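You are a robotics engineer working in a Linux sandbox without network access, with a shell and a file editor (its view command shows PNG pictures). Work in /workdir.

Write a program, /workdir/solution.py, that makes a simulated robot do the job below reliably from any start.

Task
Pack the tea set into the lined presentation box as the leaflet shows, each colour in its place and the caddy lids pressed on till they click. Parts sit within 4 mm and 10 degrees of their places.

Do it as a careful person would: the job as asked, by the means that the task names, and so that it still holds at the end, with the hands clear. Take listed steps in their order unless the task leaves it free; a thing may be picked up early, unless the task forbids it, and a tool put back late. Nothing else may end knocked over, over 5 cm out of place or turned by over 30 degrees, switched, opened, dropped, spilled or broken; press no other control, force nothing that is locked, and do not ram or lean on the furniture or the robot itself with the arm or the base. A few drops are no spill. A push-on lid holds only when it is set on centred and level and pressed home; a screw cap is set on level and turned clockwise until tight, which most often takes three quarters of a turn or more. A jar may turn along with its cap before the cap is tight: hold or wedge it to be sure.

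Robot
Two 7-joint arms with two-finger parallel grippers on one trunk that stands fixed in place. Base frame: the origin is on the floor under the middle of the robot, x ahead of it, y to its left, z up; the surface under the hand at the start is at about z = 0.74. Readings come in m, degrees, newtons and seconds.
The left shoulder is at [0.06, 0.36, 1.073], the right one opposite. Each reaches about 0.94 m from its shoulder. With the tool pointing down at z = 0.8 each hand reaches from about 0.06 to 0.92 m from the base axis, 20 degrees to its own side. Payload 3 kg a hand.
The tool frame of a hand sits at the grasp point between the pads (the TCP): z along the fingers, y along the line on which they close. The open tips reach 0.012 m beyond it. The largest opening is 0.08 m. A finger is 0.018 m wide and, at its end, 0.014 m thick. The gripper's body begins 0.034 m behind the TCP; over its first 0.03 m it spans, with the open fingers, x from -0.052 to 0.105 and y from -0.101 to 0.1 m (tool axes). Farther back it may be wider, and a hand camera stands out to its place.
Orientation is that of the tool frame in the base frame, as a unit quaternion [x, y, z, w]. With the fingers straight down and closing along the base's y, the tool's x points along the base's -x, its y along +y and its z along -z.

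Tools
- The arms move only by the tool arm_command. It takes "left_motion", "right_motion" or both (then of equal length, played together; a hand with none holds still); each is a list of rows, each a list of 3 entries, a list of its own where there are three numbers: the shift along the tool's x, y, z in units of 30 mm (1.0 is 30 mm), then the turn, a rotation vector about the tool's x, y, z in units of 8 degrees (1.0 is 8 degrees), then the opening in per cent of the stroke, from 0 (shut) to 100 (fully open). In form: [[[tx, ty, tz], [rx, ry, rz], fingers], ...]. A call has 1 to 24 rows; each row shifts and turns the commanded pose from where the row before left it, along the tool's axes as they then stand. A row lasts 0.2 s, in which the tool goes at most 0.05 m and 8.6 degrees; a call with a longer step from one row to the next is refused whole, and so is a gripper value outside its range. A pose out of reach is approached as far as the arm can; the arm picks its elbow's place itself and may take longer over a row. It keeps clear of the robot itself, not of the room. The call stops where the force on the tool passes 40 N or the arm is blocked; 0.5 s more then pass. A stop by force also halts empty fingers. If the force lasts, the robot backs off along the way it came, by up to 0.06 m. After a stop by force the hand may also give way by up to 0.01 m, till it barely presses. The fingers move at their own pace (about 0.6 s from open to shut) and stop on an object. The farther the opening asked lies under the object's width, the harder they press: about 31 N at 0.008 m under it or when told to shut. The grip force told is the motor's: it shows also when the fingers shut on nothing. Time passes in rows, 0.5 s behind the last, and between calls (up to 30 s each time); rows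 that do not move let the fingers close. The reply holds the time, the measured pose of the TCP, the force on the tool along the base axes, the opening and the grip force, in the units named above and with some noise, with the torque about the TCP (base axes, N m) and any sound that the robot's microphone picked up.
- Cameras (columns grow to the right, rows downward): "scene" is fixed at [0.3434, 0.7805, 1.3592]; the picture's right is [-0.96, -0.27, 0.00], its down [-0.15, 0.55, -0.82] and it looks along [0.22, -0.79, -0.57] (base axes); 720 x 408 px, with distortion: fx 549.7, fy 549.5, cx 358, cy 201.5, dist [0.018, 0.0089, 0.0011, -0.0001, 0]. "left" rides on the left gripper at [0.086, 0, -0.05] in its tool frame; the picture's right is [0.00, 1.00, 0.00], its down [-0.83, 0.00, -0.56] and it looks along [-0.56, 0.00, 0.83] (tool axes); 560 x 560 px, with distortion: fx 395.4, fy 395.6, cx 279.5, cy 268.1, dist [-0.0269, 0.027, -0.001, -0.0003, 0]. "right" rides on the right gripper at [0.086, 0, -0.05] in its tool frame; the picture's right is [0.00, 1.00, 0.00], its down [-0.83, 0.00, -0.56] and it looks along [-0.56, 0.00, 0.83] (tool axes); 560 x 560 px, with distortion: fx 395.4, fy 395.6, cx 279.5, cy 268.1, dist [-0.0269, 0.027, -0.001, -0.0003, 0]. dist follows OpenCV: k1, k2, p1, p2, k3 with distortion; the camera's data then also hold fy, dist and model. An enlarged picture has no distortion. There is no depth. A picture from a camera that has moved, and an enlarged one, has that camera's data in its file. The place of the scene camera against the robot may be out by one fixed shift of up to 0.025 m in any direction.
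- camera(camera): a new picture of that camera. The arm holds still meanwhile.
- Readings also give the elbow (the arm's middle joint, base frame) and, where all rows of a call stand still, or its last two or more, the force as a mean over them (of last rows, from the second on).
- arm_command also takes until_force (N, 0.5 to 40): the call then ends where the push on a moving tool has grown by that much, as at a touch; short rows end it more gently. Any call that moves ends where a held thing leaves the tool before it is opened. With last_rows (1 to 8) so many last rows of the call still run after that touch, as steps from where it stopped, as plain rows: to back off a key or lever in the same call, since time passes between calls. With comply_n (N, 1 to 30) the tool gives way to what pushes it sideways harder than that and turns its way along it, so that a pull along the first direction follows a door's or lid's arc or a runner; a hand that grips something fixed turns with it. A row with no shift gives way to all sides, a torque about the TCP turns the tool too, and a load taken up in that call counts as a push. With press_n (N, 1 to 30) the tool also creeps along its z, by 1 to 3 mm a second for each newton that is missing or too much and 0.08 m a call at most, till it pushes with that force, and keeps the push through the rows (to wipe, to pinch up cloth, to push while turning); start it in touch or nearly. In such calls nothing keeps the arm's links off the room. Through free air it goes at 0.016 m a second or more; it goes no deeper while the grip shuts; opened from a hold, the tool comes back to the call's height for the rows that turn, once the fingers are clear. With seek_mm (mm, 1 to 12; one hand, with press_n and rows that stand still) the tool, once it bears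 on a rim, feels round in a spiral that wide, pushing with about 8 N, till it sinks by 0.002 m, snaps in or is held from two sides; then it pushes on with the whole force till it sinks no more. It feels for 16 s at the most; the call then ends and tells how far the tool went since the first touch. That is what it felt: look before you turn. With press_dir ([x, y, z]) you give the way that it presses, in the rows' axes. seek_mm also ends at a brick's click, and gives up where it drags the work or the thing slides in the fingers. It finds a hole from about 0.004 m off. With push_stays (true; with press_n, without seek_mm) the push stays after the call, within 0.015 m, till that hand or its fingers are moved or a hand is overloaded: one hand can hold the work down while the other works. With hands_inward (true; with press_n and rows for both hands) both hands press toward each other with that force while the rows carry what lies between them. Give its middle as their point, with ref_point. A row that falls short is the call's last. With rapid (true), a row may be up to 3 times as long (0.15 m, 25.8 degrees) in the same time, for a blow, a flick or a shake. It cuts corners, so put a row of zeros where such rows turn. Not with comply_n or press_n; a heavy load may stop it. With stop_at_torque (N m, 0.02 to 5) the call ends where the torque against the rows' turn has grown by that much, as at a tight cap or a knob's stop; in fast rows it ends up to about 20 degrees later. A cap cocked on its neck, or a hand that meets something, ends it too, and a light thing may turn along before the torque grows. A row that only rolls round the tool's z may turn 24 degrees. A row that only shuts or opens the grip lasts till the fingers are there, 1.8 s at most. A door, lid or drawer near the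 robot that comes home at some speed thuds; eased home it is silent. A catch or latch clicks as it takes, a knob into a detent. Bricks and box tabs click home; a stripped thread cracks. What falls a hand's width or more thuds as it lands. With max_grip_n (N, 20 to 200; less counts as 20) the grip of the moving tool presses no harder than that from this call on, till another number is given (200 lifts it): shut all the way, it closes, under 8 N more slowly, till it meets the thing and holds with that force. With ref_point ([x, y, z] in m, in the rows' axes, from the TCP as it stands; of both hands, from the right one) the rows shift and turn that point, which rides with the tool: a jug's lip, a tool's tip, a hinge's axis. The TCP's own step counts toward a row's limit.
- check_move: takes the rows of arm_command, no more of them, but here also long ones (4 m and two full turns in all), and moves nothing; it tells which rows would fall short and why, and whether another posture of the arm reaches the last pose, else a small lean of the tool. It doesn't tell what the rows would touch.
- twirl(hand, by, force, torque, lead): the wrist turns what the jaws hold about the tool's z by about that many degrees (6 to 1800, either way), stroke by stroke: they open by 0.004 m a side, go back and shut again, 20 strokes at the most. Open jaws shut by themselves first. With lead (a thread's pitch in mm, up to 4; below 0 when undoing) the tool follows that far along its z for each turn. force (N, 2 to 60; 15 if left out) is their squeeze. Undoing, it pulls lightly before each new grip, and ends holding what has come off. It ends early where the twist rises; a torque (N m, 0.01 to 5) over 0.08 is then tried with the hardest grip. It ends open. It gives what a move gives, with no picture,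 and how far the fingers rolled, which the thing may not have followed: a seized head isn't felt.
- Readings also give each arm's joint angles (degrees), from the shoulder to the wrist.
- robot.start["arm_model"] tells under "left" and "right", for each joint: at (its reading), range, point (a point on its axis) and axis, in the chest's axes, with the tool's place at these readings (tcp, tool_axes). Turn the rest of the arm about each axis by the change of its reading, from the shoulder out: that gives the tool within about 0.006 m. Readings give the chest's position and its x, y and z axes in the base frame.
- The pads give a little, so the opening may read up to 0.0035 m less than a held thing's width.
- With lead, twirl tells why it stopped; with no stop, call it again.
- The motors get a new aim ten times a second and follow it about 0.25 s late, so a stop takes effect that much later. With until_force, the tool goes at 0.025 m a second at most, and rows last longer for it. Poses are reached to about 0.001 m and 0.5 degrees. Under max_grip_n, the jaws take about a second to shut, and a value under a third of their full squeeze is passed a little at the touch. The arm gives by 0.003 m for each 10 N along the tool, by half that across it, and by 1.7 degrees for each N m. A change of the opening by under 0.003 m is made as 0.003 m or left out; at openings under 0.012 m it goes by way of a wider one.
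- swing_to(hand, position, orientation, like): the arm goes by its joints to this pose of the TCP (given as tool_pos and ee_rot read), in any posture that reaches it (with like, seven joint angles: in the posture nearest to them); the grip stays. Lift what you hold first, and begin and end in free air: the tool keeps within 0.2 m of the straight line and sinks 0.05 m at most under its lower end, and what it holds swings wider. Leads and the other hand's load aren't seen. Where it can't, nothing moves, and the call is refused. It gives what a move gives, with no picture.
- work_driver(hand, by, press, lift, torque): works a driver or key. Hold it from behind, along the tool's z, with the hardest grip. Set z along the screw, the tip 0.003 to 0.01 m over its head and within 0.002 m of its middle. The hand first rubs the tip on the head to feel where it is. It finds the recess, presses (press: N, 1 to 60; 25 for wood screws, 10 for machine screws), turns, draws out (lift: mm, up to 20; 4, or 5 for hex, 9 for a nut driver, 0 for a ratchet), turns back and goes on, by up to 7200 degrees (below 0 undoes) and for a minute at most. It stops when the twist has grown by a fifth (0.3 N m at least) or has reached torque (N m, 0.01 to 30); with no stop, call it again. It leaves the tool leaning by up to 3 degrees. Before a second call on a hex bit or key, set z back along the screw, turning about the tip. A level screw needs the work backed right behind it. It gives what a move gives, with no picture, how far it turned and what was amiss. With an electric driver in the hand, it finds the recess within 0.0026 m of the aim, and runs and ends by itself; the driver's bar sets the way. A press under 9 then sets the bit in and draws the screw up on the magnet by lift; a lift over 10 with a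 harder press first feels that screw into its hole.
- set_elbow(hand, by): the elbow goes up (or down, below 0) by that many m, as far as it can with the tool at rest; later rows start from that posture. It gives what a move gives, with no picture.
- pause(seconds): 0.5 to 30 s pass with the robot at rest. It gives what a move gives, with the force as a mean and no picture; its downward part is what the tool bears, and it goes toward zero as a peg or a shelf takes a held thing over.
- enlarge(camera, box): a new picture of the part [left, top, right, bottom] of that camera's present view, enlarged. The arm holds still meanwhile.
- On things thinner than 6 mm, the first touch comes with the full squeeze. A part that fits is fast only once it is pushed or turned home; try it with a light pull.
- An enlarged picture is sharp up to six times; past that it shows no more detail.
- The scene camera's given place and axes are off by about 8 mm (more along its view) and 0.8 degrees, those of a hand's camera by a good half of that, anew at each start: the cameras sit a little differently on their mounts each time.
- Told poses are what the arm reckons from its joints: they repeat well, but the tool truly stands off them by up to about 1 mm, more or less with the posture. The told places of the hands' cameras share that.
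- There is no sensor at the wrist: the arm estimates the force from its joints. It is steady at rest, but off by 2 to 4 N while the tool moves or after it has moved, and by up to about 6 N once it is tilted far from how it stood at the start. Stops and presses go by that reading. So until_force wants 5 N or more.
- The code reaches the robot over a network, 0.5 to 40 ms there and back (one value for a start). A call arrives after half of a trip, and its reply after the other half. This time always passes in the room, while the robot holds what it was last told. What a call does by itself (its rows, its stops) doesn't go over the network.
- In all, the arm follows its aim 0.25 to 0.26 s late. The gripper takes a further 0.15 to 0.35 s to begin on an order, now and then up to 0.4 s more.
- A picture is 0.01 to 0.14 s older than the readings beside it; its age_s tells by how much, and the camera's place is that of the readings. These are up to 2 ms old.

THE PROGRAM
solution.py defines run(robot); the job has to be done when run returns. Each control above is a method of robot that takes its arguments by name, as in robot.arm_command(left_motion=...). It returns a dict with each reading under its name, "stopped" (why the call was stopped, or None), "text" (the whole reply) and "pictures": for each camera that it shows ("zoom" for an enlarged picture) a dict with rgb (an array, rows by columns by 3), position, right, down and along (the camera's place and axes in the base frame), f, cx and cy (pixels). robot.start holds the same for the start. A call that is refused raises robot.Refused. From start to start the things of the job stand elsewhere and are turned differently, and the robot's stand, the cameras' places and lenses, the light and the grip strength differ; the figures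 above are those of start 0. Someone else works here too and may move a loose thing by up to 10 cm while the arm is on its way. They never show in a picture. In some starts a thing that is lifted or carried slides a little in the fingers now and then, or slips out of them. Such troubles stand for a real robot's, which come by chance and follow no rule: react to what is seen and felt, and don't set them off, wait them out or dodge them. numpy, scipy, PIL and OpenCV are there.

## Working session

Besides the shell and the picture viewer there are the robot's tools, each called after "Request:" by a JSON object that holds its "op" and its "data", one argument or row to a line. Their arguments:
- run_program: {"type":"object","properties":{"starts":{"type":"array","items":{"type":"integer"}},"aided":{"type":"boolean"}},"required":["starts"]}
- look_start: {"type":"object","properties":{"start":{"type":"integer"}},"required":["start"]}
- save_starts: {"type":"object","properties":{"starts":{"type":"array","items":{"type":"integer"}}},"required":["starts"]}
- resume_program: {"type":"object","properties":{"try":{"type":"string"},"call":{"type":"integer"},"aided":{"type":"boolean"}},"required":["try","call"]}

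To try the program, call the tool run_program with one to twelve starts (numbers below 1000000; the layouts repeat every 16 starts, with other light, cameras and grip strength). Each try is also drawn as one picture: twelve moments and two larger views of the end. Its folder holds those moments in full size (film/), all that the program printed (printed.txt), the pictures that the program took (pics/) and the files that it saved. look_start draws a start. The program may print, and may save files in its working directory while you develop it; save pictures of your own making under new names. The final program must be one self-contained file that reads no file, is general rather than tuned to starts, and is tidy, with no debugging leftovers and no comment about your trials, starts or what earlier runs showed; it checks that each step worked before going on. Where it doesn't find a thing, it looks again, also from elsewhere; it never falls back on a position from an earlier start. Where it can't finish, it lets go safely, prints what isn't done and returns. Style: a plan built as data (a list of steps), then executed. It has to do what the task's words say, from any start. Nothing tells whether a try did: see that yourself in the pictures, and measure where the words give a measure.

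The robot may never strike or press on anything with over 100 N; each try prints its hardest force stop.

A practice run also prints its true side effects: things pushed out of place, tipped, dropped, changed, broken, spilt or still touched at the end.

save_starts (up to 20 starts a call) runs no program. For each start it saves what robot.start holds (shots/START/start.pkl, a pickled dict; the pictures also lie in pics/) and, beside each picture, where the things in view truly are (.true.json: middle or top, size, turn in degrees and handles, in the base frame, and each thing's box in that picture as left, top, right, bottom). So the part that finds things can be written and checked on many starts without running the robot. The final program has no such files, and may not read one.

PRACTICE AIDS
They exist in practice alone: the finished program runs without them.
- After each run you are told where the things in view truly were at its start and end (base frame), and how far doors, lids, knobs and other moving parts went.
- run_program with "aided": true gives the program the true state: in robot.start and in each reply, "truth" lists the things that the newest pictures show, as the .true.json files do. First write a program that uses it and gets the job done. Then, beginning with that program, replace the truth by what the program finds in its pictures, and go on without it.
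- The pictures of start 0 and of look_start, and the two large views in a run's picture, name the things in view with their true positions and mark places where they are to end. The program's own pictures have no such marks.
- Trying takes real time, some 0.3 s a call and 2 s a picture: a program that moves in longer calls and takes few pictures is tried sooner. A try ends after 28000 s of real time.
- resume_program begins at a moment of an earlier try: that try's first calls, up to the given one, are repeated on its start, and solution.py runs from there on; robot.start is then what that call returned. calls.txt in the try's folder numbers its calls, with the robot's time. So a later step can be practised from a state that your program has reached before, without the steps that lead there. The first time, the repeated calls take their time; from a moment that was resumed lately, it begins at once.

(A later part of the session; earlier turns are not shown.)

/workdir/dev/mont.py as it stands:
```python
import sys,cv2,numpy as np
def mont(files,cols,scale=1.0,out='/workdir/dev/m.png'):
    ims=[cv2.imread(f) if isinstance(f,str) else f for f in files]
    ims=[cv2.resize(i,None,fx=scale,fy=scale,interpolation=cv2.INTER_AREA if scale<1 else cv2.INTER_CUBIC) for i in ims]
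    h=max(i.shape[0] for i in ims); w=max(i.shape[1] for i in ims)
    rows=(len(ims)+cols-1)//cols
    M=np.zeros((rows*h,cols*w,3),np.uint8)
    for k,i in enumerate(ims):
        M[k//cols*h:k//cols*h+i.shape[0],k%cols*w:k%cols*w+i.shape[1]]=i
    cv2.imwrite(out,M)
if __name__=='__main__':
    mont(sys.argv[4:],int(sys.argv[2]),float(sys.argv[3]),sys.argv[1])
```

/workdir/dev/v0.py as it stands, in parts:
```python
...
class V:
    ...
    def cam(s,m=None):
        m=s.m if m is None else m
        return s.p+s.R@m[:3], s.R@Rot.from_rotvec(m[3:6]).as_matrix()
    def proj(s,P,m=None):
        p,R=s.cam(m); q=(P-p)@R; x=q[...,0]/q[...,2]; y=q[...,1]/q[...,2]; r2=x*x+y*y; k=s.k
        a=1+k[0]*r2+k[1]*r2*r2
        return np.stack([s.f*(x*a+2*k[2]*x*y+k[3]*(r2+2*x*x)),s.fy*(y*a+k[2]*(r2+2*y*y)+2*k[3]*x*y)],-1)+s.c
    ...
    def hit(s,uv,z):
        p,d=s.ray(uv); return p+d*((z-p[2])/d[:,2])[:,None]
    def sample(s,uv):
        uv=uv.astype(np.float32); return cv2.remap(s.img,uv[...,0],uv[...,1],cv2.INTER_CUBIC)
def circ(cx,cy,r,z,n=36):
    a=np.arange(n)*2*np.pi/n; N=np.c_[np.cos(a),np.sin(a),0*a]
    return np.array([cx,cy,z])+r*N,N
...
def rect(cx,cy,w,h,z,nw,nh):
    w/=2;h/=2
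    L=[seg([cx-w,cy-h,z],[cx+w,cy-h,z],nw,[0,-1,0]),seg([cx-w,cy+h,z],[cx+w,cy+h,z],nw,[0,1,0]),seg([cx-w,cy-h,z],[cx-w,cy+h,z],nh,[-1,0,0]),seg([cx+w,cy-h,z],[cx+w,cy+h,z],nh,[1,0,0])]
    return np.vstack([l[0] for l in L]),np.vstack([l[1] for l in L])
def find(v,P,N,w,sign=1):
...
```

```bash
cd /workdir
cat > dev/lib0.py <<'E'
import numpy as np, cv2, pickle
from scipy.spatial.transform import Rotation as Rot
DOWN=Rot.from_quat([0,1,0,0])
CAM=np.array([0.086,0,-0.05]); ALONG=np.array([-0.5624,0,0.8269])
def ori(yaw=0,pitch=0):
    return Rot.from_euler('z',yaw,degrees=True)*Rot.from_euler('y',-pitch,degrees=True)*DOWN
class A:
    def __init__(s,robot):
        s.r=robot; s.last=robot.start; s.yp={'left':(0,0),'right':(0,0)}; s.log=[]; s.g={'left':100,'right':100}
    def pose(s,h): return np.array(s.last[h+'_tool_pos']),Rot.from_quat(s.last[h+'_ee_rot'])
    def go(s,h,p,yaw=None,pitch=None,g=None,step=0.045,settle=2,**kw):
        p0,R0=s.pose(h); p=np.array(p,float); y0,t0=s.yp[h]
        yaw=y0 if yaw is None else yaw; pitch=t0 if pitch is None else pitch
        g=s.g[h] if g is None else g; s.g[h]=g
        n=max(1,int(np.ceil(max(np.linalg.norm(p-p0)/step,np.hypot(yaw-y0,pitch-t0)/7.5))))
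        rows=[]; Ri=R0
        for i in range(1,n+1):
            Rn=ori(y0+(yaw-y0)*i/n,t0+(pitch-t0)*i/n)
            rows.append([list(map(float,Ri.inv().apply((p-p0)/n)/0.03)),list(map(float,np.degrees((Ri.inv()*Rn).as_rotvec())/8)),g]); Ri=Rn
        rows+=[[[0,0,0],[0,0,0],g]]*settle
        for i in range(0,len(rows),24):
            s.last=s.r.arm_command(**{h+'_motion':rows[i:i+24]},**kw)
            if s.last['stopped']: break
        s.yp[h]=(yaw,pitch)
        q,R=s.pose(h)
        print(h,'->',np.round(p,4),'err',np.round((q-p)*1e3,1),round(np.degrees((R.inv()*ori(yaw,pitch)).magnitude()),2),s.last['stopped'],s.last['t'],s.last[h+'_joint angles'],s.last[h+'_ft_force'])
        return s.last
    def grip(s,h,g,**kw):
        s.g[h]=g; s.last=s.r.arm_command(**{h+'_motion':[[[0,0,0],[0,0,0],g]]},**kw)
        print('grip',g,s.last[h+'_grip_width'],s.last[h+'_grip_force'],s.last['stopped'],s.last['t'])
    def view(s,h,target,dist,yaw,elev,g=None):
        t=90-elev-34.2; R=ori(yaw,t)
        return s.go(h,np.array(target)-R.apply(ALONG)*dist-R.apply(CAM),yaw,t,g)
    def shot(s,h,tag,target=None,half=None):
        if target is None: r=s.r.camera(camera=h)
        else:
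            p,R=s.pose(h); q=R.inv().apply(np.array(target)-p)-CAM
            z=q@ALONG; x=q[1]; y=q@np.array([-0.8269,0,-0.5624])
            u=279.5+395.4*x/z; v=268.1+395.4*y/z; w=395.4*half/z
            box=[int(u-w),int(v-w),int(u+w),int(v+w)]
            if min(box)<0 or max(box)>559: print('skip',tag); return
            r=s.r.enlarge(camera=h,box=box)
        s.log.append((tag,h,list(r['pictures'].values())[0],s.last,r.get('truth')))
    def save(s): pickle.dump(s.log,open('log.pkl','wb'))
E
cat dev/lib0.py > solution.py; cat >> solution.py <<'E'
def run(robot):
    a=A(robot)
    Z=[[0,0,0],[0,0,0],100]
    a.go('left',[0.45,0.40,1.05],-40,0,settle=0)
    for i in range(3): print('zero',robot.arm_command(left_motion=[Z])['left_tool_pos'])
    a.go('left',[0.40,0.45,1.05],0,0,settle=0)
    for i in range(3): a.last=robot.pause(seconds=0.5); print('pause',a.last['left_tool_pos'])
    for i in range(3):
        for k in range(3): a.last=robot.arm_command(left_motion=[[[0.01,0,0],[0,0,0],100]])
        print('tiny',a.last['left_tool_pos'])
    B=np.array([0.517,-0.061,0.764])
    for h,sg in (('right',1),('left',-1)):
        for yaw,elev,d in [(0,85,0.36),(0,50,0.40),(60,60,0.22),(120,60,0.30),(170,88,0.25),(170,70,0.36),(90,45,0.25),(-60,60,0.30),(0,56,0.18)]:
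            a.view(h,B,d,sg*yaw,elev); a.shot(h,'box')
        if h=='right':
            a.view(h,[0.62,-0.33,0.75],0.30,0,75); a.shot(h,'r')
            a.view(h,[0.70,-0.33,0.75],0.48,0,14); a.shot(h,'r')
            a.shot(h,'caddy',[0.545,-0.308,0.765],0.04)
            a.shot(h,'lid',[0.615,-0.36,0.75],0.05)
            a.shot(h,'tongs',[0.745,-0.38,0.75],0.08)
            a.view(h,[0.85,-0.09,0.75],0.5,0,14); a.shot(h,'r')
            a.shot(h,'strainer',[0.85,-0.09,0.75],0.04)
            a.view(h,[0.85,-0.09,0.75],0.35,30,45); a.shot(h,'strainer',[0.85,-0.09,0.75],0.04)
            a.go(h,[0.40,-0.45,1.10],0,0)
    for yaw,elev,d in [(0,14,0.48),(-25,14,0.48),(-20,45,0.33),(-180,88,0.28)]:
        a.go('left',[0.5,0.2,1.05]); a.view('left',[0.81,0.14,0.76],d,yaw,elev); a.shot('left','l')
        for tag,p,hf in [('pot',[0.847,0.235,0.765],0.055),('potlid',[0.818,0.042,0.754],0.035),('pitcher',[0.77,0.134,0.764],0.04),('cup',[0.78,-0.038,0.754],0.035)]:
            a.shot('left',tag,p,hf)
    a.go('left',[0.45,0.25,1.0],0,0)
    for g in (100,60,30,0):
        a.grip('left',g); a.shot('left','fingers')
    a.save()
E
```

```text
(no output)
```

Request:
{"op": "run_program", "data": {
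  "starts": [6],
  "aided": true
}}

```text
start 6: the program ran to its end; ended at 115 s after 104 calls; force stops 0; side effects: none; picture: runs/005_start6/film.png
truly, at the start (base frame, m): lined presentation box middle [0.517, -0.061, 0.759], turned 170.0 degrees; tasting cup middle [0.673, 0.186, 0.754], turned 179.0 degrees; tasting cup middle [0.599, 0.149, 0.754], turned -173.0 degrees; tasting cup middle [0.51, 0.169, 0.754], turned 5.0 degrees; tasting cup middle [0.593, 0.221, 0.754], turned 165.0 degrees; tasting cup middle [0.78, -0.038, 0.754], turned -92.0 degrees; little teapot middle [0.847, 0.235, 0.765], turned 55.0 degrees; little teapot lid middle [0.818, 0.042, 0.754], turned 76.0 degrees; sharing pitcher middle [0.77, 0.134, 0.764], turned -12.0 degrees; tea strainer middle [0.85, -0.09, 0.75], turned 90.0 degrees; sample caddy middle [0.545, -0.308, 0.765], turned 124.0 degrees; sample caddy middle [0.931, -0.358, 0.765], turned 51.0 degrees; cup coaster middle [0.814, -0.262, 0.772], turned -112.0 degrees; cup coaster middle [0.805, -0.286, 0.772], turned -112.0 degrees; cup coaster middle [0.796, -0.309, 0.772], turned -112.0 degrees; cup coaster middle [0.787, -0.332, 0.772], turned -112.0 degrees
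truly, at the end (base frame, m): lined presentation box middle [0.517, -0.061, 0.759], turned 170.0 degrees; tasting cup middle [0.673, 0.186, 0.754], turned 179.0 degrees; tasting cup middle [0.599, 0.149, 0.754], turned -173.0 degrees; tasting cup middle [0.51, 0.169, 0.754], turned 5.0 degrees; tasting cup middle [0.593, 0.221, 0.754], turned 165.0 degrees; tasting cup middle [0.78, -0.038, 0.754], turned -92.0 degrees; tasting cup middle [0.383, 0.176, 0.754], turned 37.0 degrees; little teapot middle [0.847, 0.235, 0.765], turned 55.0 degrees; little teapot lid middle [0.818, 0.042, 0.754], turned 76.0 degrees; sharing pitcher middle [0.77, 0.134, 0.764], turned -12.0 degrees; tea strainer middle [0.85, -0.09, 0.75], turned 90.0 degrees; sample caddy middle [0.545, -0.308, 0.765], turned 124.0 degrees; sample caddy middle [0.931, -0.358, 0.765], turned 51.0 degrees; cup coaster middle [0.814, -0.262, 0.772], turned -112.0 degrees; cup coaster middle [0.805, -0.286, 0.772], turned -112.0 degrees; cup coaster middle [0.796, -0.309, 0.772], turned -112.0 degrees
.9, 30.5, 76.9, -42.6] [-0.8, 2.7, -0.1]
left -> [ 0.5362 -0.061   1.037 ] err [-1.   0.4 -1.7] 0.25 None 59.1 [22.8, 34.4, 18.3, 75.0, 8.1, 94.8, 39.1] [-0.1, -0.5, 0.6]
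left -> [ 0.3504 -0.061   1.0293] err [ 0.2 -0.4  0.7] 0.42 None 61.0 [31.6, -5.2, 24.8, 131.4, -3.5, 50.4, 58.8] [1.9, 1.0, -0.2]
left -> [ 0.503  -0.0368  0.8983] err [ 0.4 -1.3 -0.6] 0.38 None 63.8 [23.6, 24.1, 19.6, 113.5, -12.6, 48.3, -9.6] [1.6, 0.1, 0.3]
left -> [ 0.551  -0.0021  0.9676] err [-0.1  0.3  0.1] 0.34 None 66.3 [11.5, 19.4, 27.7, 110.9, -15.9, 53.6, -72.5] [0.9, -0.4, -1.7]
left -> [ 0.4803 -0.0675  0.9257] err [-0.1  0.2 -0.5] 0.04 None 68.9 [25.2, 18.0, 25.0, 123.0, -62.1, 39.7, -72.5] [2.6, 1.6, -0.5]
left -> [ 0.5684 -0.0519  1.0327] err [-0.3  0.1  0.7] 0.3 None 70.6 [12.4, 18.4, 31.8, 105.2, -26.5, 52.9, -112.5] [1.3, 0.2, -3.3]
left -> [0.517  0.022  0.9077] err [0.  0.8 0.2] 0.19 None 74.0 [8.3, 16.3, 26.8, 127.9, 3.0, 31.6, -58.8] [1.5, 0.4, -0.1]
left -> [ 0.483  -0.1199  0.9676] err [-0.  -0.9 -0.6] 0.45 None 79.1 [42.9, 21.2, 5.3, 106.1, 2.9, 51.1, 106.1] [1.6, 0.9, 0.4]
left -> [ 0.5021 -0.061   0.8629] err [-0.1  0.7  0.3] 0.37 None 81.8 [33.1, 27.5, 10.8, 113.9, -8.0, 39.6, 48.7] [2.9, 0.3, -0.3]
left -> [0.5  0.2  1.05] err [ 0.9  0.3 -0.2] 0.43 None 84.4 [16.3, -11.8, 3.4, 135.1, 1.0, 57.1, 19.4] [1.0, -1.0, -1.4]
left -> [0.4416 0.14   0.896 ] err [0.3 0.9 0.1] 0.44 None 88.6 [-45.2, -61.6, 105.3, 151.7, 116.4, 19.0, -36.2] [2.4, -0.1, -0.3]
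left -> [0.5  0.2  1.05] err [-0.8 -0.3 -0.2] 0.22 None 90.5 [-42.5, -56.0, 74.1, 153.4, 81.9, 27.2, -30.0] [1.4, 1.8, -1.5]
left -> [0.4762 0.2957 0.896 ] err [-0.5 -0.2  1. ] 0.22 None 92.4 [-67.0, -47.3, 87.8, 161.1, 127.2, 47.8, -105.5] [3.1, -0.1, -1.6]
left -> [0.5  0.2  1.05] err [ 0.3  0.3 -0.7] 0.12 None 94.5 [-43.8, -53.0, 66.4, 153.7, 95.7, 41.6, -69.1] [2.0, -0.3, -0.7]
left -> [0.6788 0.1877 0.9603] err [ 0.3  0.8 -0.3] 0.25 None 96.4 [-99.9, -53.7, 102.2, 109.1, 65.1, 61.1, -41.9] [1.8, -0.8, 1.5]
left -> [0.5  0.2  1.05] err [-0.2 -1.   0. ] 0.25 None 98.4 [-57.5, -53.8, 68.0, 138.8, 57.8, 67.6, -40.6] [2.2, -0.6, 0.1]
left -> [0.7737 0.14   0.9517] err [ 0.2 -0.5  0.3] 0.52 None 104.5 [-125.0, -40.6, 139.8, 101.5, 33.3, 17.9, -180.8] [1.5, 1.4, -1.8]
skip cup
left -> [0.45 0.25 1.  ] err [-0.3 -0.6  0.4] 0.43 None 111.0 [-60.4, -59.7, 69.5, 145.4, 56.7, 76.3, -27.0] [1.4, -1.4, -0.1]
grip 100 0.0799 0.0 None 111.8
grip 60 0.0481 0.1 None 112.9
grip 30 0.024 0.0 None 114.0
grip 0 0.0 27.7 None 115.2
```

```bash
cd /workdir; head -32 runs/005_start6/printed.txt | cut -c1-170; python3 - <<'E'
import sys,pickle; sys.path.insert(0,'dev')
from mont import mont
import cv2,glob
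L=pickle.load(open('runs/005_start6/log.pkl','rb'))
print([(i,l[0]) for i,l in enumerate(L) if l[0]!='box'])
names=set(t['name'] for l in L for t in l[4]); print(names)
R=lambda i:cv2.rotate(L[i][2]['rgb'][...,::-1].copy(),cv2.ROTATE_180)
idx=[i for i,l in enumerate(L) if l[0] in('r','caddy','lid','tongs','strainer')]
mont([R(i) for i in idx],4,0.7,'dev/a.png')
idx=[i for i,l in enumerate(L) if l[0] in('pot','potlid','pitcher','cup')][:8]+[i for i,l in enumerate(L) if l[0]=='fingers']
mont([R(i) for i in idx],4,0.7,'dev/b.png')
E
```

```text
left -> [0.45 0.4  1.05] err [0.3 0.3 0.5] 0.24 None 2.3 [7.6, -26.6, -12.9, 148.2, -6.8, 58.0, -40.6] [1.9, 0.7, -1.7]
zero [0.4499, 0.3999, 1.0501]
zero [0.45, 0.3998, 1.05]
zero [0.45, 0.3998, 1.05]
left -> [0.4  0.45 1.05] err [-0.5 -0.1 -0.3] 0.49 None 6.2 [-4.9, -34.8, -9.6, 154.8, -6.2, 59.7, -9.2] [3.6, -0.2, 0.4]
pause [0.3996, 0.4496, 1.0496]
pause [0.3996, 0.4496, 1.0497]
pause [0.3996, 0.4496, 1.0497]
tiny [0.3987, 0.4501, 1.0496]
tiny [0.3979, 0.4498, 1.0496]
tiny [0.3971, 0.4501, 1.0495]
right -> [ 0.5362 -0.061   1.037 ] err [-1.1 -0.4 -0.4] 0.21 None 18.1 [12.3, 20.9, 17.6, 94.7, 7.8, 90.9, 28.5] [1.5, -0.8, 0.5]
right -> [ 0.3504 -0.061   1.0293] err [0.2 0.9 0.6] 0.35 None 20.0 [20.2, -24.1, 26.8, 148.8, 8.6, 49.2, 40.2] [-1.2, -0.4, 0.6]
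right -> [ 0.503  -0.0852  0.8983] err [ 0.3  0.7 -0.4] 0.26 None 22.8 [15.8, 12.9, 16.4, 129.9, -8.2, 41.7, -22.0] [-0.4, 0.1, 0.7]
right -> [ 0.551  -0.1199  0.9676] err [-0.4  0.3  0.1] 0.22 None 25.3 [7.4, 7.5, 19.8, 126.0, -9.0, 46.9, -86.6] [-0.6, -0.2, -1.3]
right -> [ 0.4803 -0.0545  0.9257] err [-0.2 -0.4  0.6] 0.47 None 27.8 [16.3, 5.0, 20.8, 140.4, -66.5, 26.9, -75.0] [-0.5, 2.5, -0.5]
right -> [ 0.5684 -0.0701  1.0327] err [-0.5 -0.6  0.1] 0.32 None 29.6 [10.4, 4.1, 21.4, 122.8, -16.1, 43.7, -127.5] [-0.3, 1.1, -0.2]
right -> [ 0.517  -0.144   0.9077] err [0.6 0.4 0.2] 0.18 None 32.9 [6.4, 7.0, 17.4, 138.6, 15.2, 31.3, -79.4] [1.4, 1.2, -0.1]
right -> [ 0.483  -0.0021  0.9676] err [-0.3 -0.3  0. ] 0.32 None 38.1 [27.5, 8.1, 12.0, 125.1, 3.5, 46.1, 96.9] [-0.8, -1.4, -0.7]
right -> [ 0.5021 -0.061   0.8629] err [-0.6  0.6 -0.4] 0.18 None 40.9 [20.0, 17.7, 13.7, 130.5, -7.5, 32.9, 39.4] [0.1, -1.5, 0.2]
right -> [ 0.607  -0.33    0.9643] err [ 0.1 -0.3 -0.5] 0.16 None 43.2 [-1.7, 17.7, 4.8, 108.7, -0.3, 72.9, 3.5] [0.8, 1.3, 0.2]
right -> [ 0.3316 -0.33    0.886 ] err [22.9 -0.3  6.8] 4.86 None 48.1 [-31.0, -30.8, 64.8, 172.1, 147.5, 10.8, -108.3] [1.0, 0.7, -1.9]
right -> [ 0.4622 -0.09    0.8908] err [-107.7 -240.3    2. ] 4.86 None 49.0 [-31.0, -30.8, 64.8, 172.1, 147.5, 10.8, -108.3] [0.9, 0.7, -1.9]
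right -> [ 0.7169 -0.1669  0.9644] err [ 0.2  0.5 -0.5] 0.2 None 52.8 [-114.5, -42.3, 120.3, 100.1, 49.5, 54.1, -42.7] [-0.2, -0.8, 0.0]
right -> [ 0.4  -0.45  1.1 ] err [0.6 0.5 0.4] 0.11 None 55.7 [-63.9, -49.6, 40.5, 146.9, 30.5, 76.9, -42.6] [-0.8, 2.7, -0.1]
left -> [ 0.5362 -0.061   1.037 ] err [-1.   0.4 -1.7] 0.25 None 59.1 [22.8, 34.4, 18.3, 75.0, 8.1, 94.8, 39.1] [-0.1, -0.5, 0.6]
left -> [ 0.3504 -0.061   1.0293] err [ 0.2 -0.4  0.7] 0.42 None 61.0 [31.6, -5.2, 24.8, 131.4, -3.5, 50.4, 58.8] [1.9, 1.0, -0.2]
left -> [ 0.503  -0.0368  0.8983] err [ 0.4 -1.3 -0.6] 0.38 None 63.8 [23.6, 24.1, 19.6, 113.5, -12.6, 48.3, -9.6] [1.6, 0.1, 0.3]
left -> [ 0.551  -0.0021  0.9676] err [-0.1  0.3  0.1] 0.34 None 66.3 [11.5, 19.4, 27.7, 110.9, -15.9, 53.6, -72.5] [0.9, -0.4, -1.7]
left -> [ 0.4803 -0.0675  0.9257] err [-0.1  0.2 -0.5] 0.04 None 68.9 [25.2, 18.0, 25.0, 123.0, -62.1, 39.7, -72.5] [2.6, 1.6, -0.5]
left -> [ 0.5684 -0.0519  1.0327] err [-0.3  0.1  0.7] 0.3 None 70.6 [12.4, 18.4, 31.8, 105.2, -26.5, 52.9, -112.5] [1.3, 0.2, -3.3]
left -> [0.517  0.022  0.9077] err [0.  0.8 0.2] 0.19 None 74.0 [8.3, 16.3, 26.8, 127.9, 3.0, 31.6, -58.8] [1.5, 0.4, -0.1]
[(9, 'r'), (10, 'r'), (11, 'caddy'), (12, 'lid'), (13, 'tongs'), (14, 'r'), (15, 'strainer'), (16, 'strainer'), (26, 'l'), (27, 'pot'), (28, 'potlid'), (29, 'pitcher'), (30, 'cup'), (31, 'l'), (32, 'pot'), (33, 'potlid'), (34, 'pitcher'), (35, 'cup'), (36, 'l'), (37, 'pot'), (38, 'potlid'), (39, 'pitcher'), (40, 'cup'), (41, 'l'), (42, 'pot'), (43, 'potlid'), (44, 'pitcher'), (45, 'fingers'), (46, 'fingers'), (47, 'fingers'), (48, 'fingers')]
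{'little teapot', 'tasting cup', 'sample caddy', 'sharing pitcher', 'cup coaster', 'lined presentation box', 'tea strainer', 'bamboo tea scoop', 'little teapot lid'}
```

View /workdir/dev/a.png

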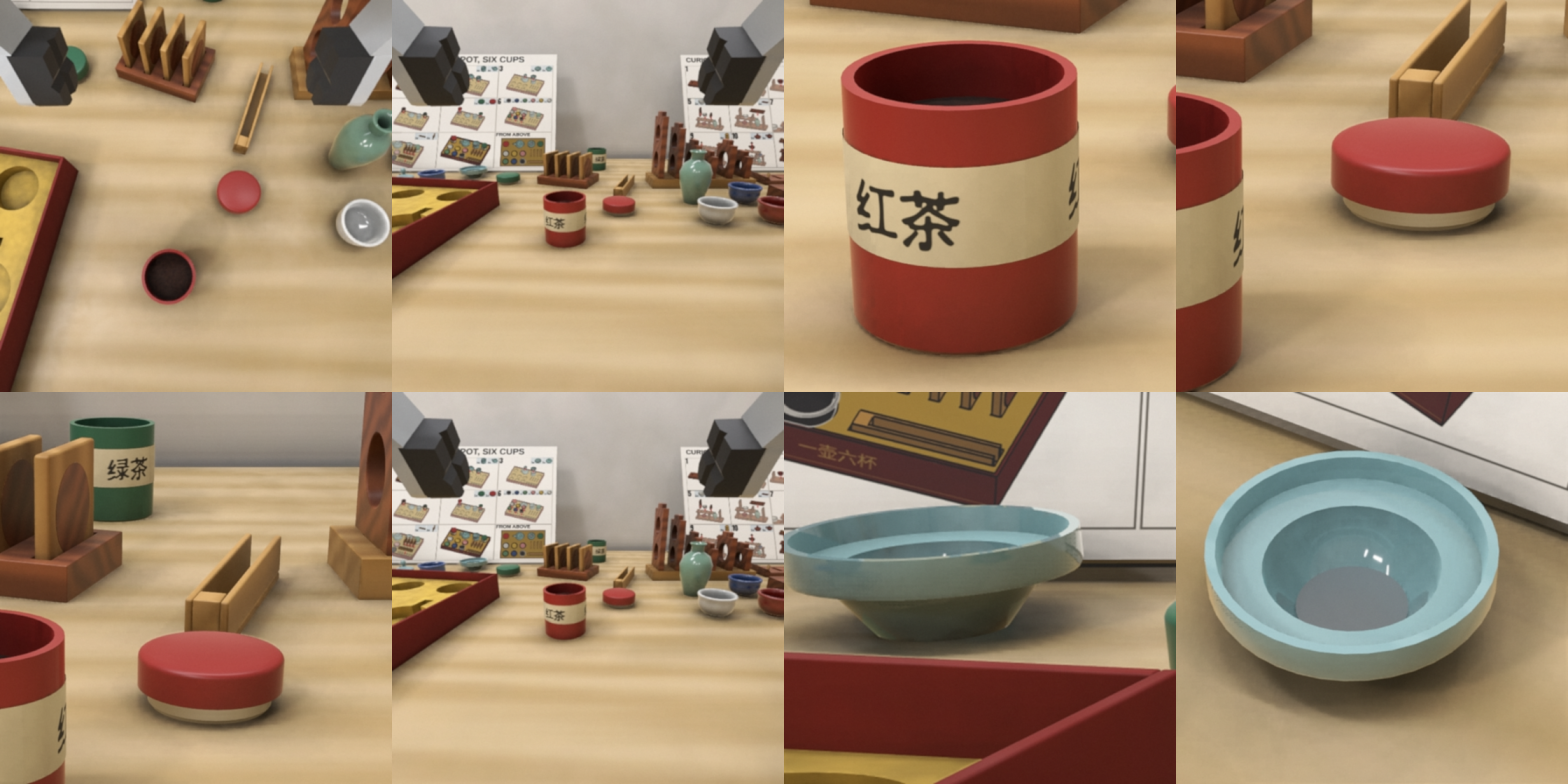

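View /workdir/dev/b.png

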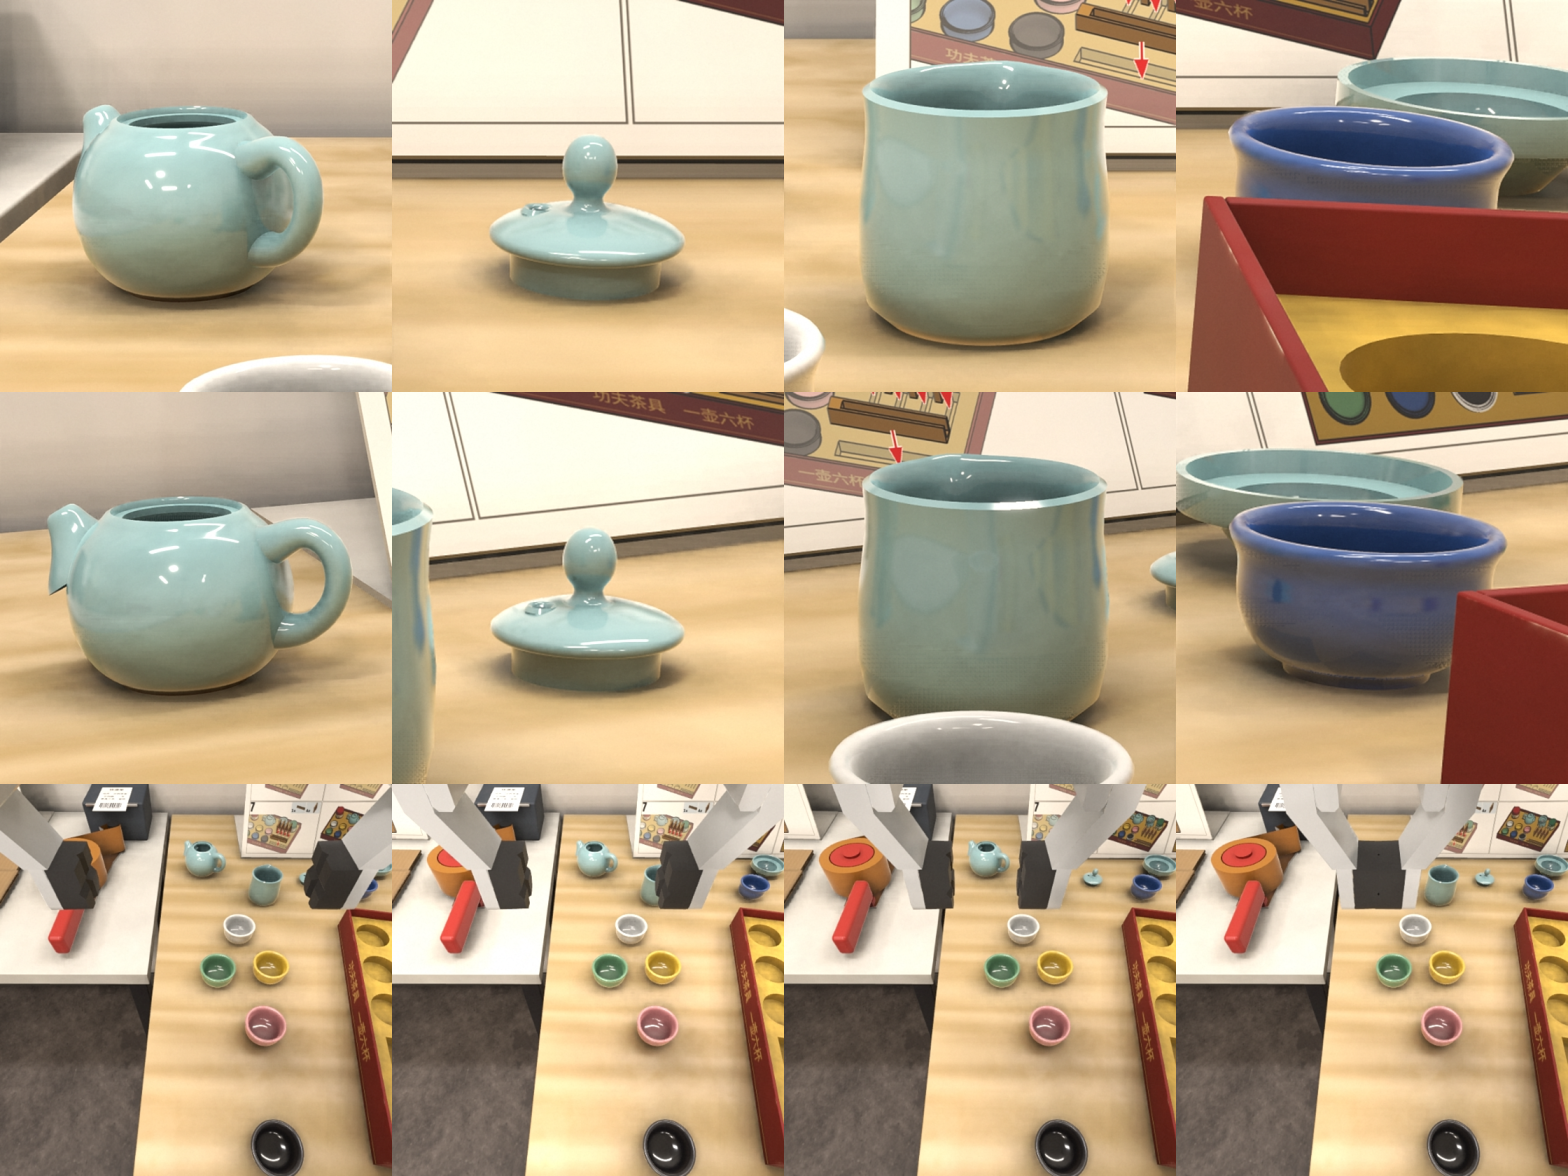

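```bash
cd /workdir/dev; cat >> v0.py <<'E'
def fromlog(p):
    v=V.__new__(V); d=p; v.d=d; v.bgr=p['rgb'][...,::-1].copy(); v.img=cv2.GaussianBlur(p['rgb'].astype(np.float32),(0,0),0.8)
    v.p=np.array(d['position']); v.R=Rot.from_matrix(np.array([d['right'],d['down'],d['along']]).T).as_matrix()
    v.f=d['f']; v.fy=d.get('fy',v.f); v.c=np.array([d['cx'],d['cy']])+(0 if 'dist' in d else 0.); v.k=d.get('dist',[0]*5); v.m=np.zeros(6); return v
CIRC=np.array([[-131,64,23.9],[-28,64,30.4],[62,64,26.9],[131,64,23.9]]+[[x,y,23.1] for y in(-12,-74) for x in(-128,-64,0)])/1e3
RECT=np.array([[x,-8,8.45,55.9] for x in (62,87,112,137)]+[[98,-78,118,18.9]])/1e3
def boxmodel(x,y,yaw,z):
    L=[circ(*c,z) for c in CIRC]+[rect(*r,z,3 if r[2]<.05 else 16,8 if r[2]<.05 else 4) for r in RECT]
    P=np.vstack([l[0] for l in L]);N=np.vstack([l[1] for l in L])
    R=Rot.from_euler('z',yaw).as_matrix(); return P@R.T+[x,y,0],N@R.T
E
cat > cal1.py <<'E'
from v0 import *
import pickle
L=pickle.load(open('../runs/005_start6/log.pkl','rb'))
print([t for l in L for t in l[4] if 'scoop' in t['name']][:1])
out={}
for h in('right','left'):
    vs=[fromlog(l[2]) for l in L if l[0]=='box' and l[1]==h]; G=len(vs)
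    print(vs[0].f,vs[0].c,vs[0].k)
    x=np.r_[np.zeros(6),0.517,-0.061,np.radians(170),0.764,0,0,0,np.zeros(6*G)]
    def pr(v,g,P,x): return (v.proj(P,x[:6]+x[13+6*g:19+6*g])-v.c)*(1+x[10])+v.c+x[11:13]*v.f
    for it,w in enumerate([10,7,5,3,2,2,2]):
        P,N=boxmodel(*x[6:10]); obs=[]
        for g,v in enumerate(vs):
            v.m=x[:6]+x[13+6*g:19+6*g]; obs.append((v,g,*find(v,P,N,w)))
        free=np.r_[0:10] if it<4 else np.r_[0:10,13:len(x)] if it<6 else np.r_[0:len(x)]
        def res(y):
            xx=x.copy(); xx[free]=y; P,_=boxmodel(*xx[6:10])
            return np.concatenate([(((pr(v,g,P,xx)-uv)*n).sum(1))[ok] for v,g,uv,n,ok in obs]+[(xx[13:].reshape(-1,6)/np.r_[[5e-4]*3,[1e-3]*3]).ravel()*.3])
        r=least_squares(res,x[free],loss='cauchy',f_scale=0.5,x_scale=1e-3); x[free]=r.x
        if it>=3: print(h,it,round(np.median(abs(r.fun)),3),np.round(x[:3]*1e3,2),np.round(np.degrees(x[3:6]),3),np.round(x[6:10],5),round(x[10],4),np.round(x[11:13]*395,2))
        if it==5: out[h]=x.copy(); print(np.round(x[13:].reshape(-1,6)*[1e3,1e3,1e3,57.3,57.3,57.3],2))
pickle.dump(out,open('cal6.pkl','wb'))
E
python3 cal1.py
```

```text
[{'name': 'bamboo tea scoop', 'centre': [0.736, -0.401, 0.75], 'size': [0.114, 0.016, 0.02], 'yaw': -19.0, 'tilt': 0, 'foot_top_z': [0.74, 0.76]}]
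395.4 [279.5 268.1] [-0.0269  0.027  -0.001  -0.0003  0.    ]
right 3 0.223 [-0.84 -1.2   7.28] [-0.111 -0.33   0.11 ] [ 0.51704 -0.06038  2.96149  0.76398] 0.0 [0. 0.]
right 4 0.189 [-0.43 -0.9   6.82] [-0.093 -0.405  0.228] [ 0.517   -0.06031  2.95907  0.76441] 0.0 [0. 0.]
right 5 0.191 [-0.45 -1.    6.94] [-0.102 -0.401  0.213] [ 0.51701 -0.06032  2.95939  0.76427] 0.0 [0. 0.]
[[ 0.15  0.08 -0.19  0.02  0.03 -0.03]
 [-0.14 -0.13 -0.13 -0.01  0.02 -0.01]
 [-0.27 -0.02  0.21 -0.03  0.02  0.02]
 [ 0.18  0.1  -0.07  0.01 -0.02  0.01]
 [-0.08 -0.07 -0.06  0.01 -0.02  0.  ]
 [ 0.04  0.19 -0.25  0.03  0.02  0.01]
 [ 0.08 -0.09  0.19 -0.05 -0.01  0.  ]
 [ 0.06 -0.    0.08 -0.   -0.05 -0.  ]
 [-0.03 -0.06  0.21  0.02  0.01 -0.01]]
right 6 0.19 [-0.76 -1.12  7.12] [-0.075 -0.409  0.172] [ 0.517   -0.06033  2.96036  0.76413] -0.0002 [-0.51 -0.28]
395.4 [279.5 268.1] [-0.0269  0.027  -0.001  -0.0003  0.    ]
left 3 0.167 [ 2.14  2.27 -4.52] [-0.088  0.049  0.018] [ 0.51797 -0.0606   2.96017  0.76391] 0.0 [0. 0.]
left 4 0.12 [ 2.31  2.42 -4.96] [-0.088  0.009  0.06 ] [ 0.51778 -0.06049  2.95929  0.7643 ] 0.0 [0. 0.]
left 5 0.12 [ 2.3   2.35 -4.88] [-0.093  0.012  0.054] [ 0.51778 -0.06049  2.95937  0.76422] 0.0 [0. 0.]
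[[-0.08  0.03 -0.21  0.06  0.02 -0.  ]
 [ 0.14 -0.06  0.    0.01  0.03  0.  ]
 [ 0.15  0.28  0.12  0.04 -0.04  0.  ]
 [-0.01 -0.22 -0.05 -0.05 -0.01 -0.01]
 [-0.02 -0.05 -0.16 -0.01 -0.02 -0.02]
 [-0.05  0.41 -0.13 -0.02 -0.01 -0.  ]
 [-0.07 -0.21  0.23 -0.03 -0.05 -0.01]
 [ 0.05 -0.12  0.22 -0.04  0.04  0.02]
 [-0.11  0.01 -0.    0.03  0.04  0.01]]
left 6 0.119 [ 2.03  2.16 -4.6 ] [-0.068  0.002  0.019] [ 0.51779 -0.0605   2.96018  0.76395] -0.0001 [-0.44 -0.28]
```

```bash
cd /workdir/dev; cat > prof.py <<'E'
from v0 import *
from mont import mont
import pickle
L=pickle.load(open('../runs/005_start6/log.pkl','rb')); cal=pickle.load(open('cal6.pkl','rb'))
def vw(i):
    v=fromlog(L[i][2]); v.m=cal[L[i][1]][:6]
    if v.f>500: v.c=v.c-0.5+0.5*v.f/395.4
    return v
def side(i,c,half,ztop,S=10):
    v=vw(i); p,_=v.cam(); d=np.array(c)-p[:2]; d/=np.linalg.norm(d); e=np.array([d[1],-d[0],0])
    a=np.arange(-half*S,half*S)/S/1e3; z=np.arange(ztop*S,-6*S,-1)/S/1e3
    P=np.array([*c,0.74])+a[None,:,None]*e+z[:,None,None]*np.array([0,0,1])
    im=np.clip(v.sample(v.proj(P)),0,255).astype(np.uint8)[...,::-1].copy(); o=im.copy()
    for k in range(-half//5*5,half+1,5):
        cv2.line(o,((k+half)*S,0),((k+half)*S,9999),(255,0,0) if k%10==0 else (0,0,0),1)
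        if k%10==0: cv2.putText(im,str(k),((k+half)*S,12),0,0.45,(0,0,255))
    for k in range(0,ztop,5):
        cv2.line(o,(0,(ztop-k)*S),(9999,(ztop-k)*S),(255,0,0) if k%10==0 else (0,0,0),1)
        if k%10==0: cv2.putText(im,str(k),(0,(ztop-k)*S),0,0.45,(0,0,255))
    return cv2.addWeighted(im,0.7,o,0.3,0)
if __name__=='__main__':
    v=vw(9); lid=v.hit([[560-342,560-273]],0.757)[0]; print(lid)
    ims=[side(32,[0.847+0.0076*np.cos(.96),0.235+0.0076*np.sin(.96)],56,56,8),side(33,[0.818,0.042],22,32,14),side(35,[0.78,-0.038],27,36,12),side(34,[0.77,0.134],30,56,8),side(15,[0.85,-0.09],33,28,12),side(12,lid[:2],28,26,12)]
    H=max(i.shape[0] for i in ims); pad=lambda i:np.pad(i,((0,H-i.shape[0]),(0,4),(0,0)))
    r=[np.hstack([pad(i) for i in ims[k:k+2]]) for k in(0,2,4)]; W=max(i.shape[1] for i in r)
    cv2.imwrite('a.png',np.vstack([np.pad(i,((0,0),(0,W-i.shape[1]),(0,0))) for i in r]))
E
python3 prof.py
```

```text
[ 0.63163369 -0.3780491   0.757     ]
```

View /workdir/dev/a.png

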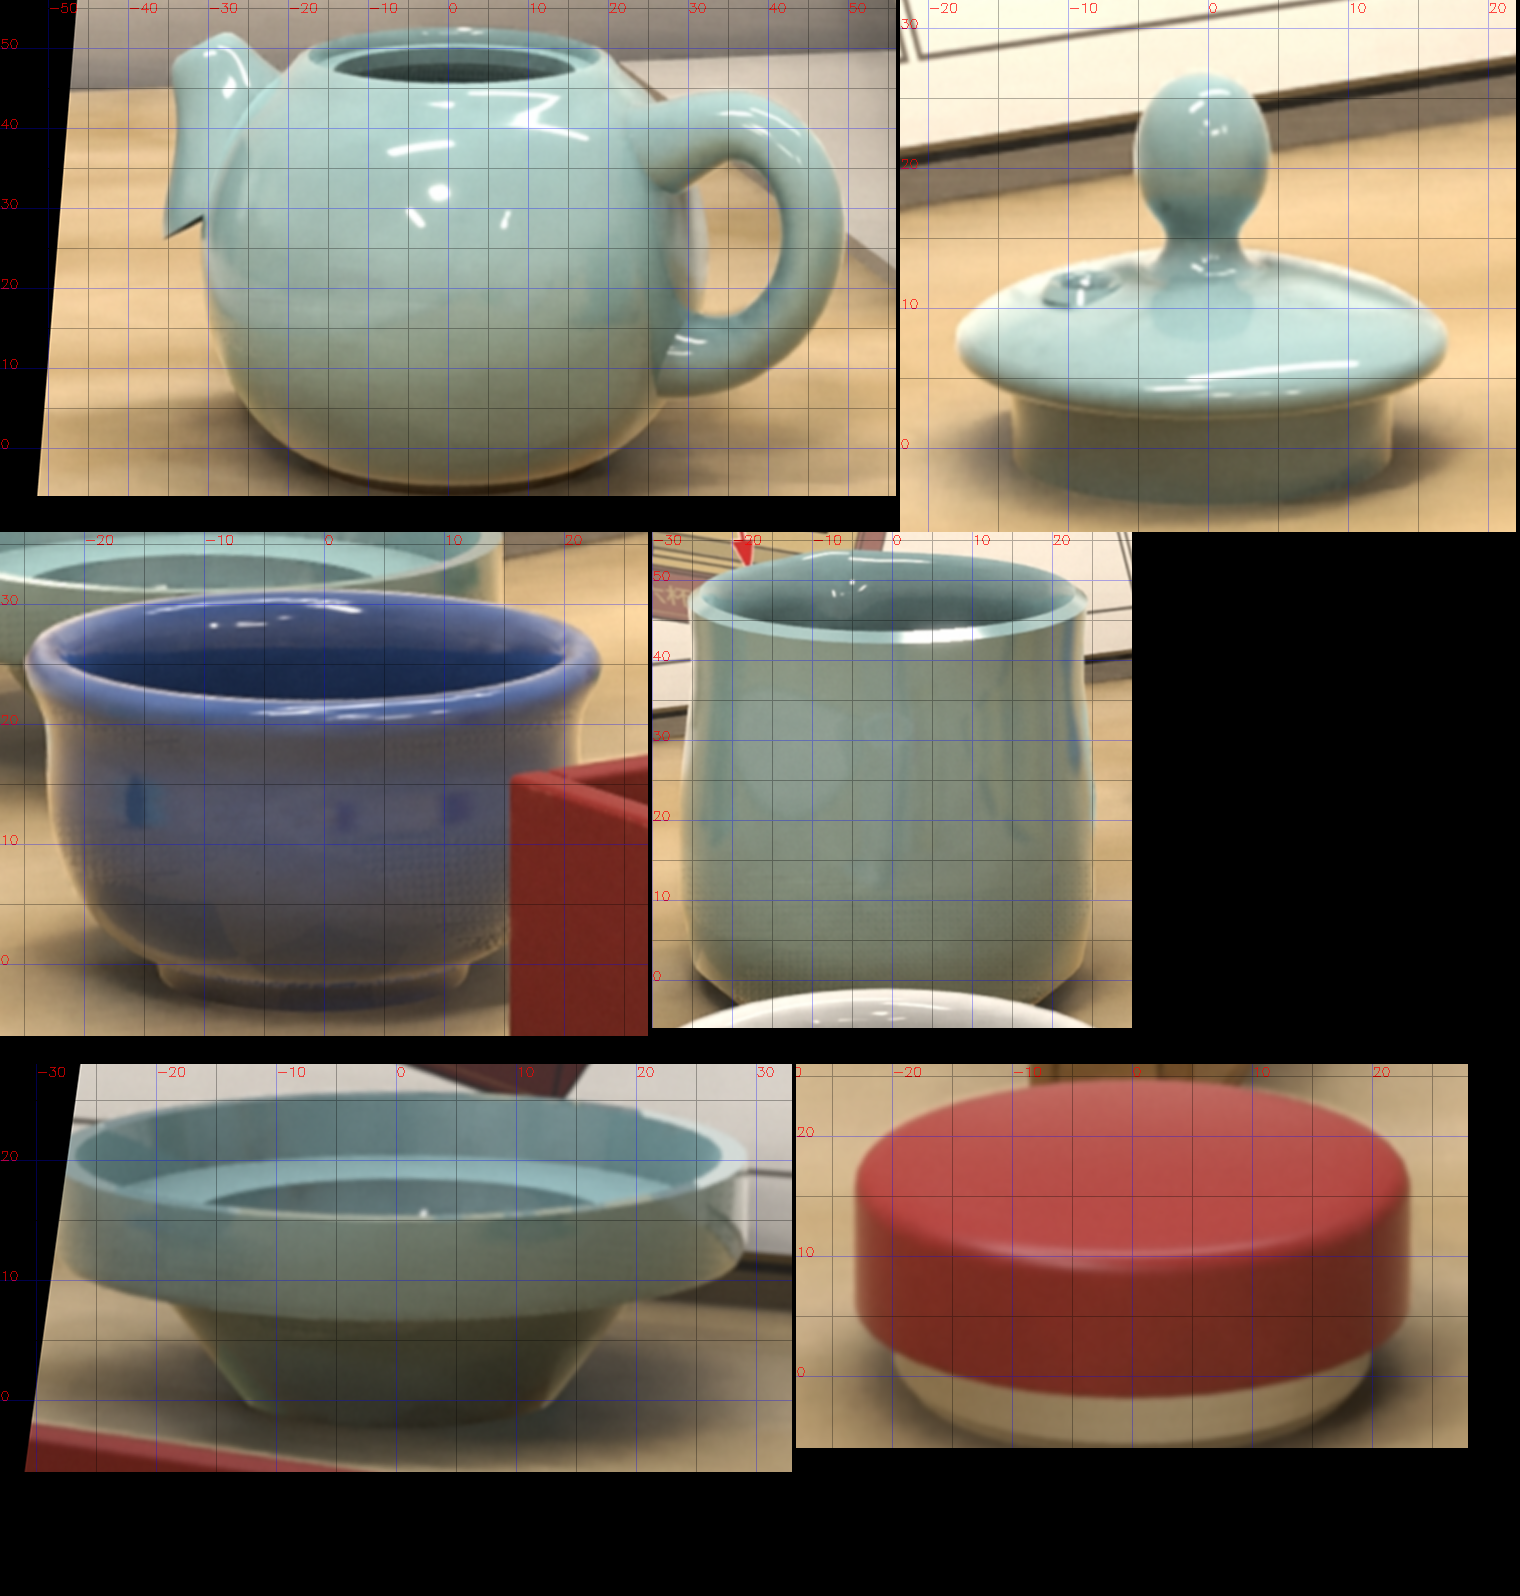

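```bash
cd /workdir; df -h . | tail -1
cat > dev/rec.py <<'E'

class Recorder:
    """dev only: keeps every call and reply for offline study"""
    def __init__(s, robot):
        s._r = robot; s.start = robot.start; s.Refused = robot.Refused; s._log = [('start', {}, s._slim(robot.start))]
    def _slim(s, r):
        r = dict(r)
        if r.get('pictures'): r['pictures'] = {c: {k: v for k, v in p.items() if k != 'rgb'} for c, p in r['pictures'].items()}
        return r
    def __getattr__(s, name):
        def f(**kw):
            try: r = getattr(s._r, name)(**kw)
            except s.Refused as e:
                s._log.append((name, kw, {'refused': str(e)})); raise
            s._log.append((name, kw, s._slim(r))); return r
        return f
    def dump(s):
        import pickle; pickle.dump(s._log, open('rec.pkl', 'wb'))
_run = run
def run(robot):
    r = Recorder(robot)
    try: _run(r)
    finally: r.dump()
E
sed -e "s/^        print(h,'->'.*/        if np.linalg.norm(q-p)>0.003: print(h,'SHORT',np.round(p,3),np.round((q-p)*1e3,1),s.last['stopped'],s.last[h+'_joint angles'])/" dev/lib0.py > solution.py; cat >> solution.py <<'E'
def run(robot):
    a=A(robot)
    B=np.array(robot.start['truth'][0]['centre'])
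    a.go('right',[0.35,-0.50,1.08],-20,0)
    for h,s in (('left',1),('right',-1)):
        if s==1:
            a.view(h,[0.95,0.0,0.86],0.50,-15,35); a.shot(h,'leaflet')
        for t,d,yaw,el in [((0.45,.24),.42,0,80),((0.78,.27),.45,0,62),((0.76,.03),.46,-25,60),((0.50,0),.40,-70,75),((0.80,.02),.40,-185,88),((0.82,.32),.40,-170,88)]:
            a.view(h,[t[0],s*t[1],0.74],d,s*yaw,el); a.shot(h,'survey')
        for yaw,el,d in [(-190,85,0.26),(-110,60,0.26),(-20,56,0.20),(50,65,0.30)]:
            a.view(h,B,d,s*yaw,el); a.shot(h,'box')
        print(a.last[h+'_joint angles'])
        a.go(h,[0.35,s*0.50,1.08],20*s,0)
E
cat dev/rec.py >> solution.py
```

```text
/dev/vda        252G  1.6G   80G   2% /
```

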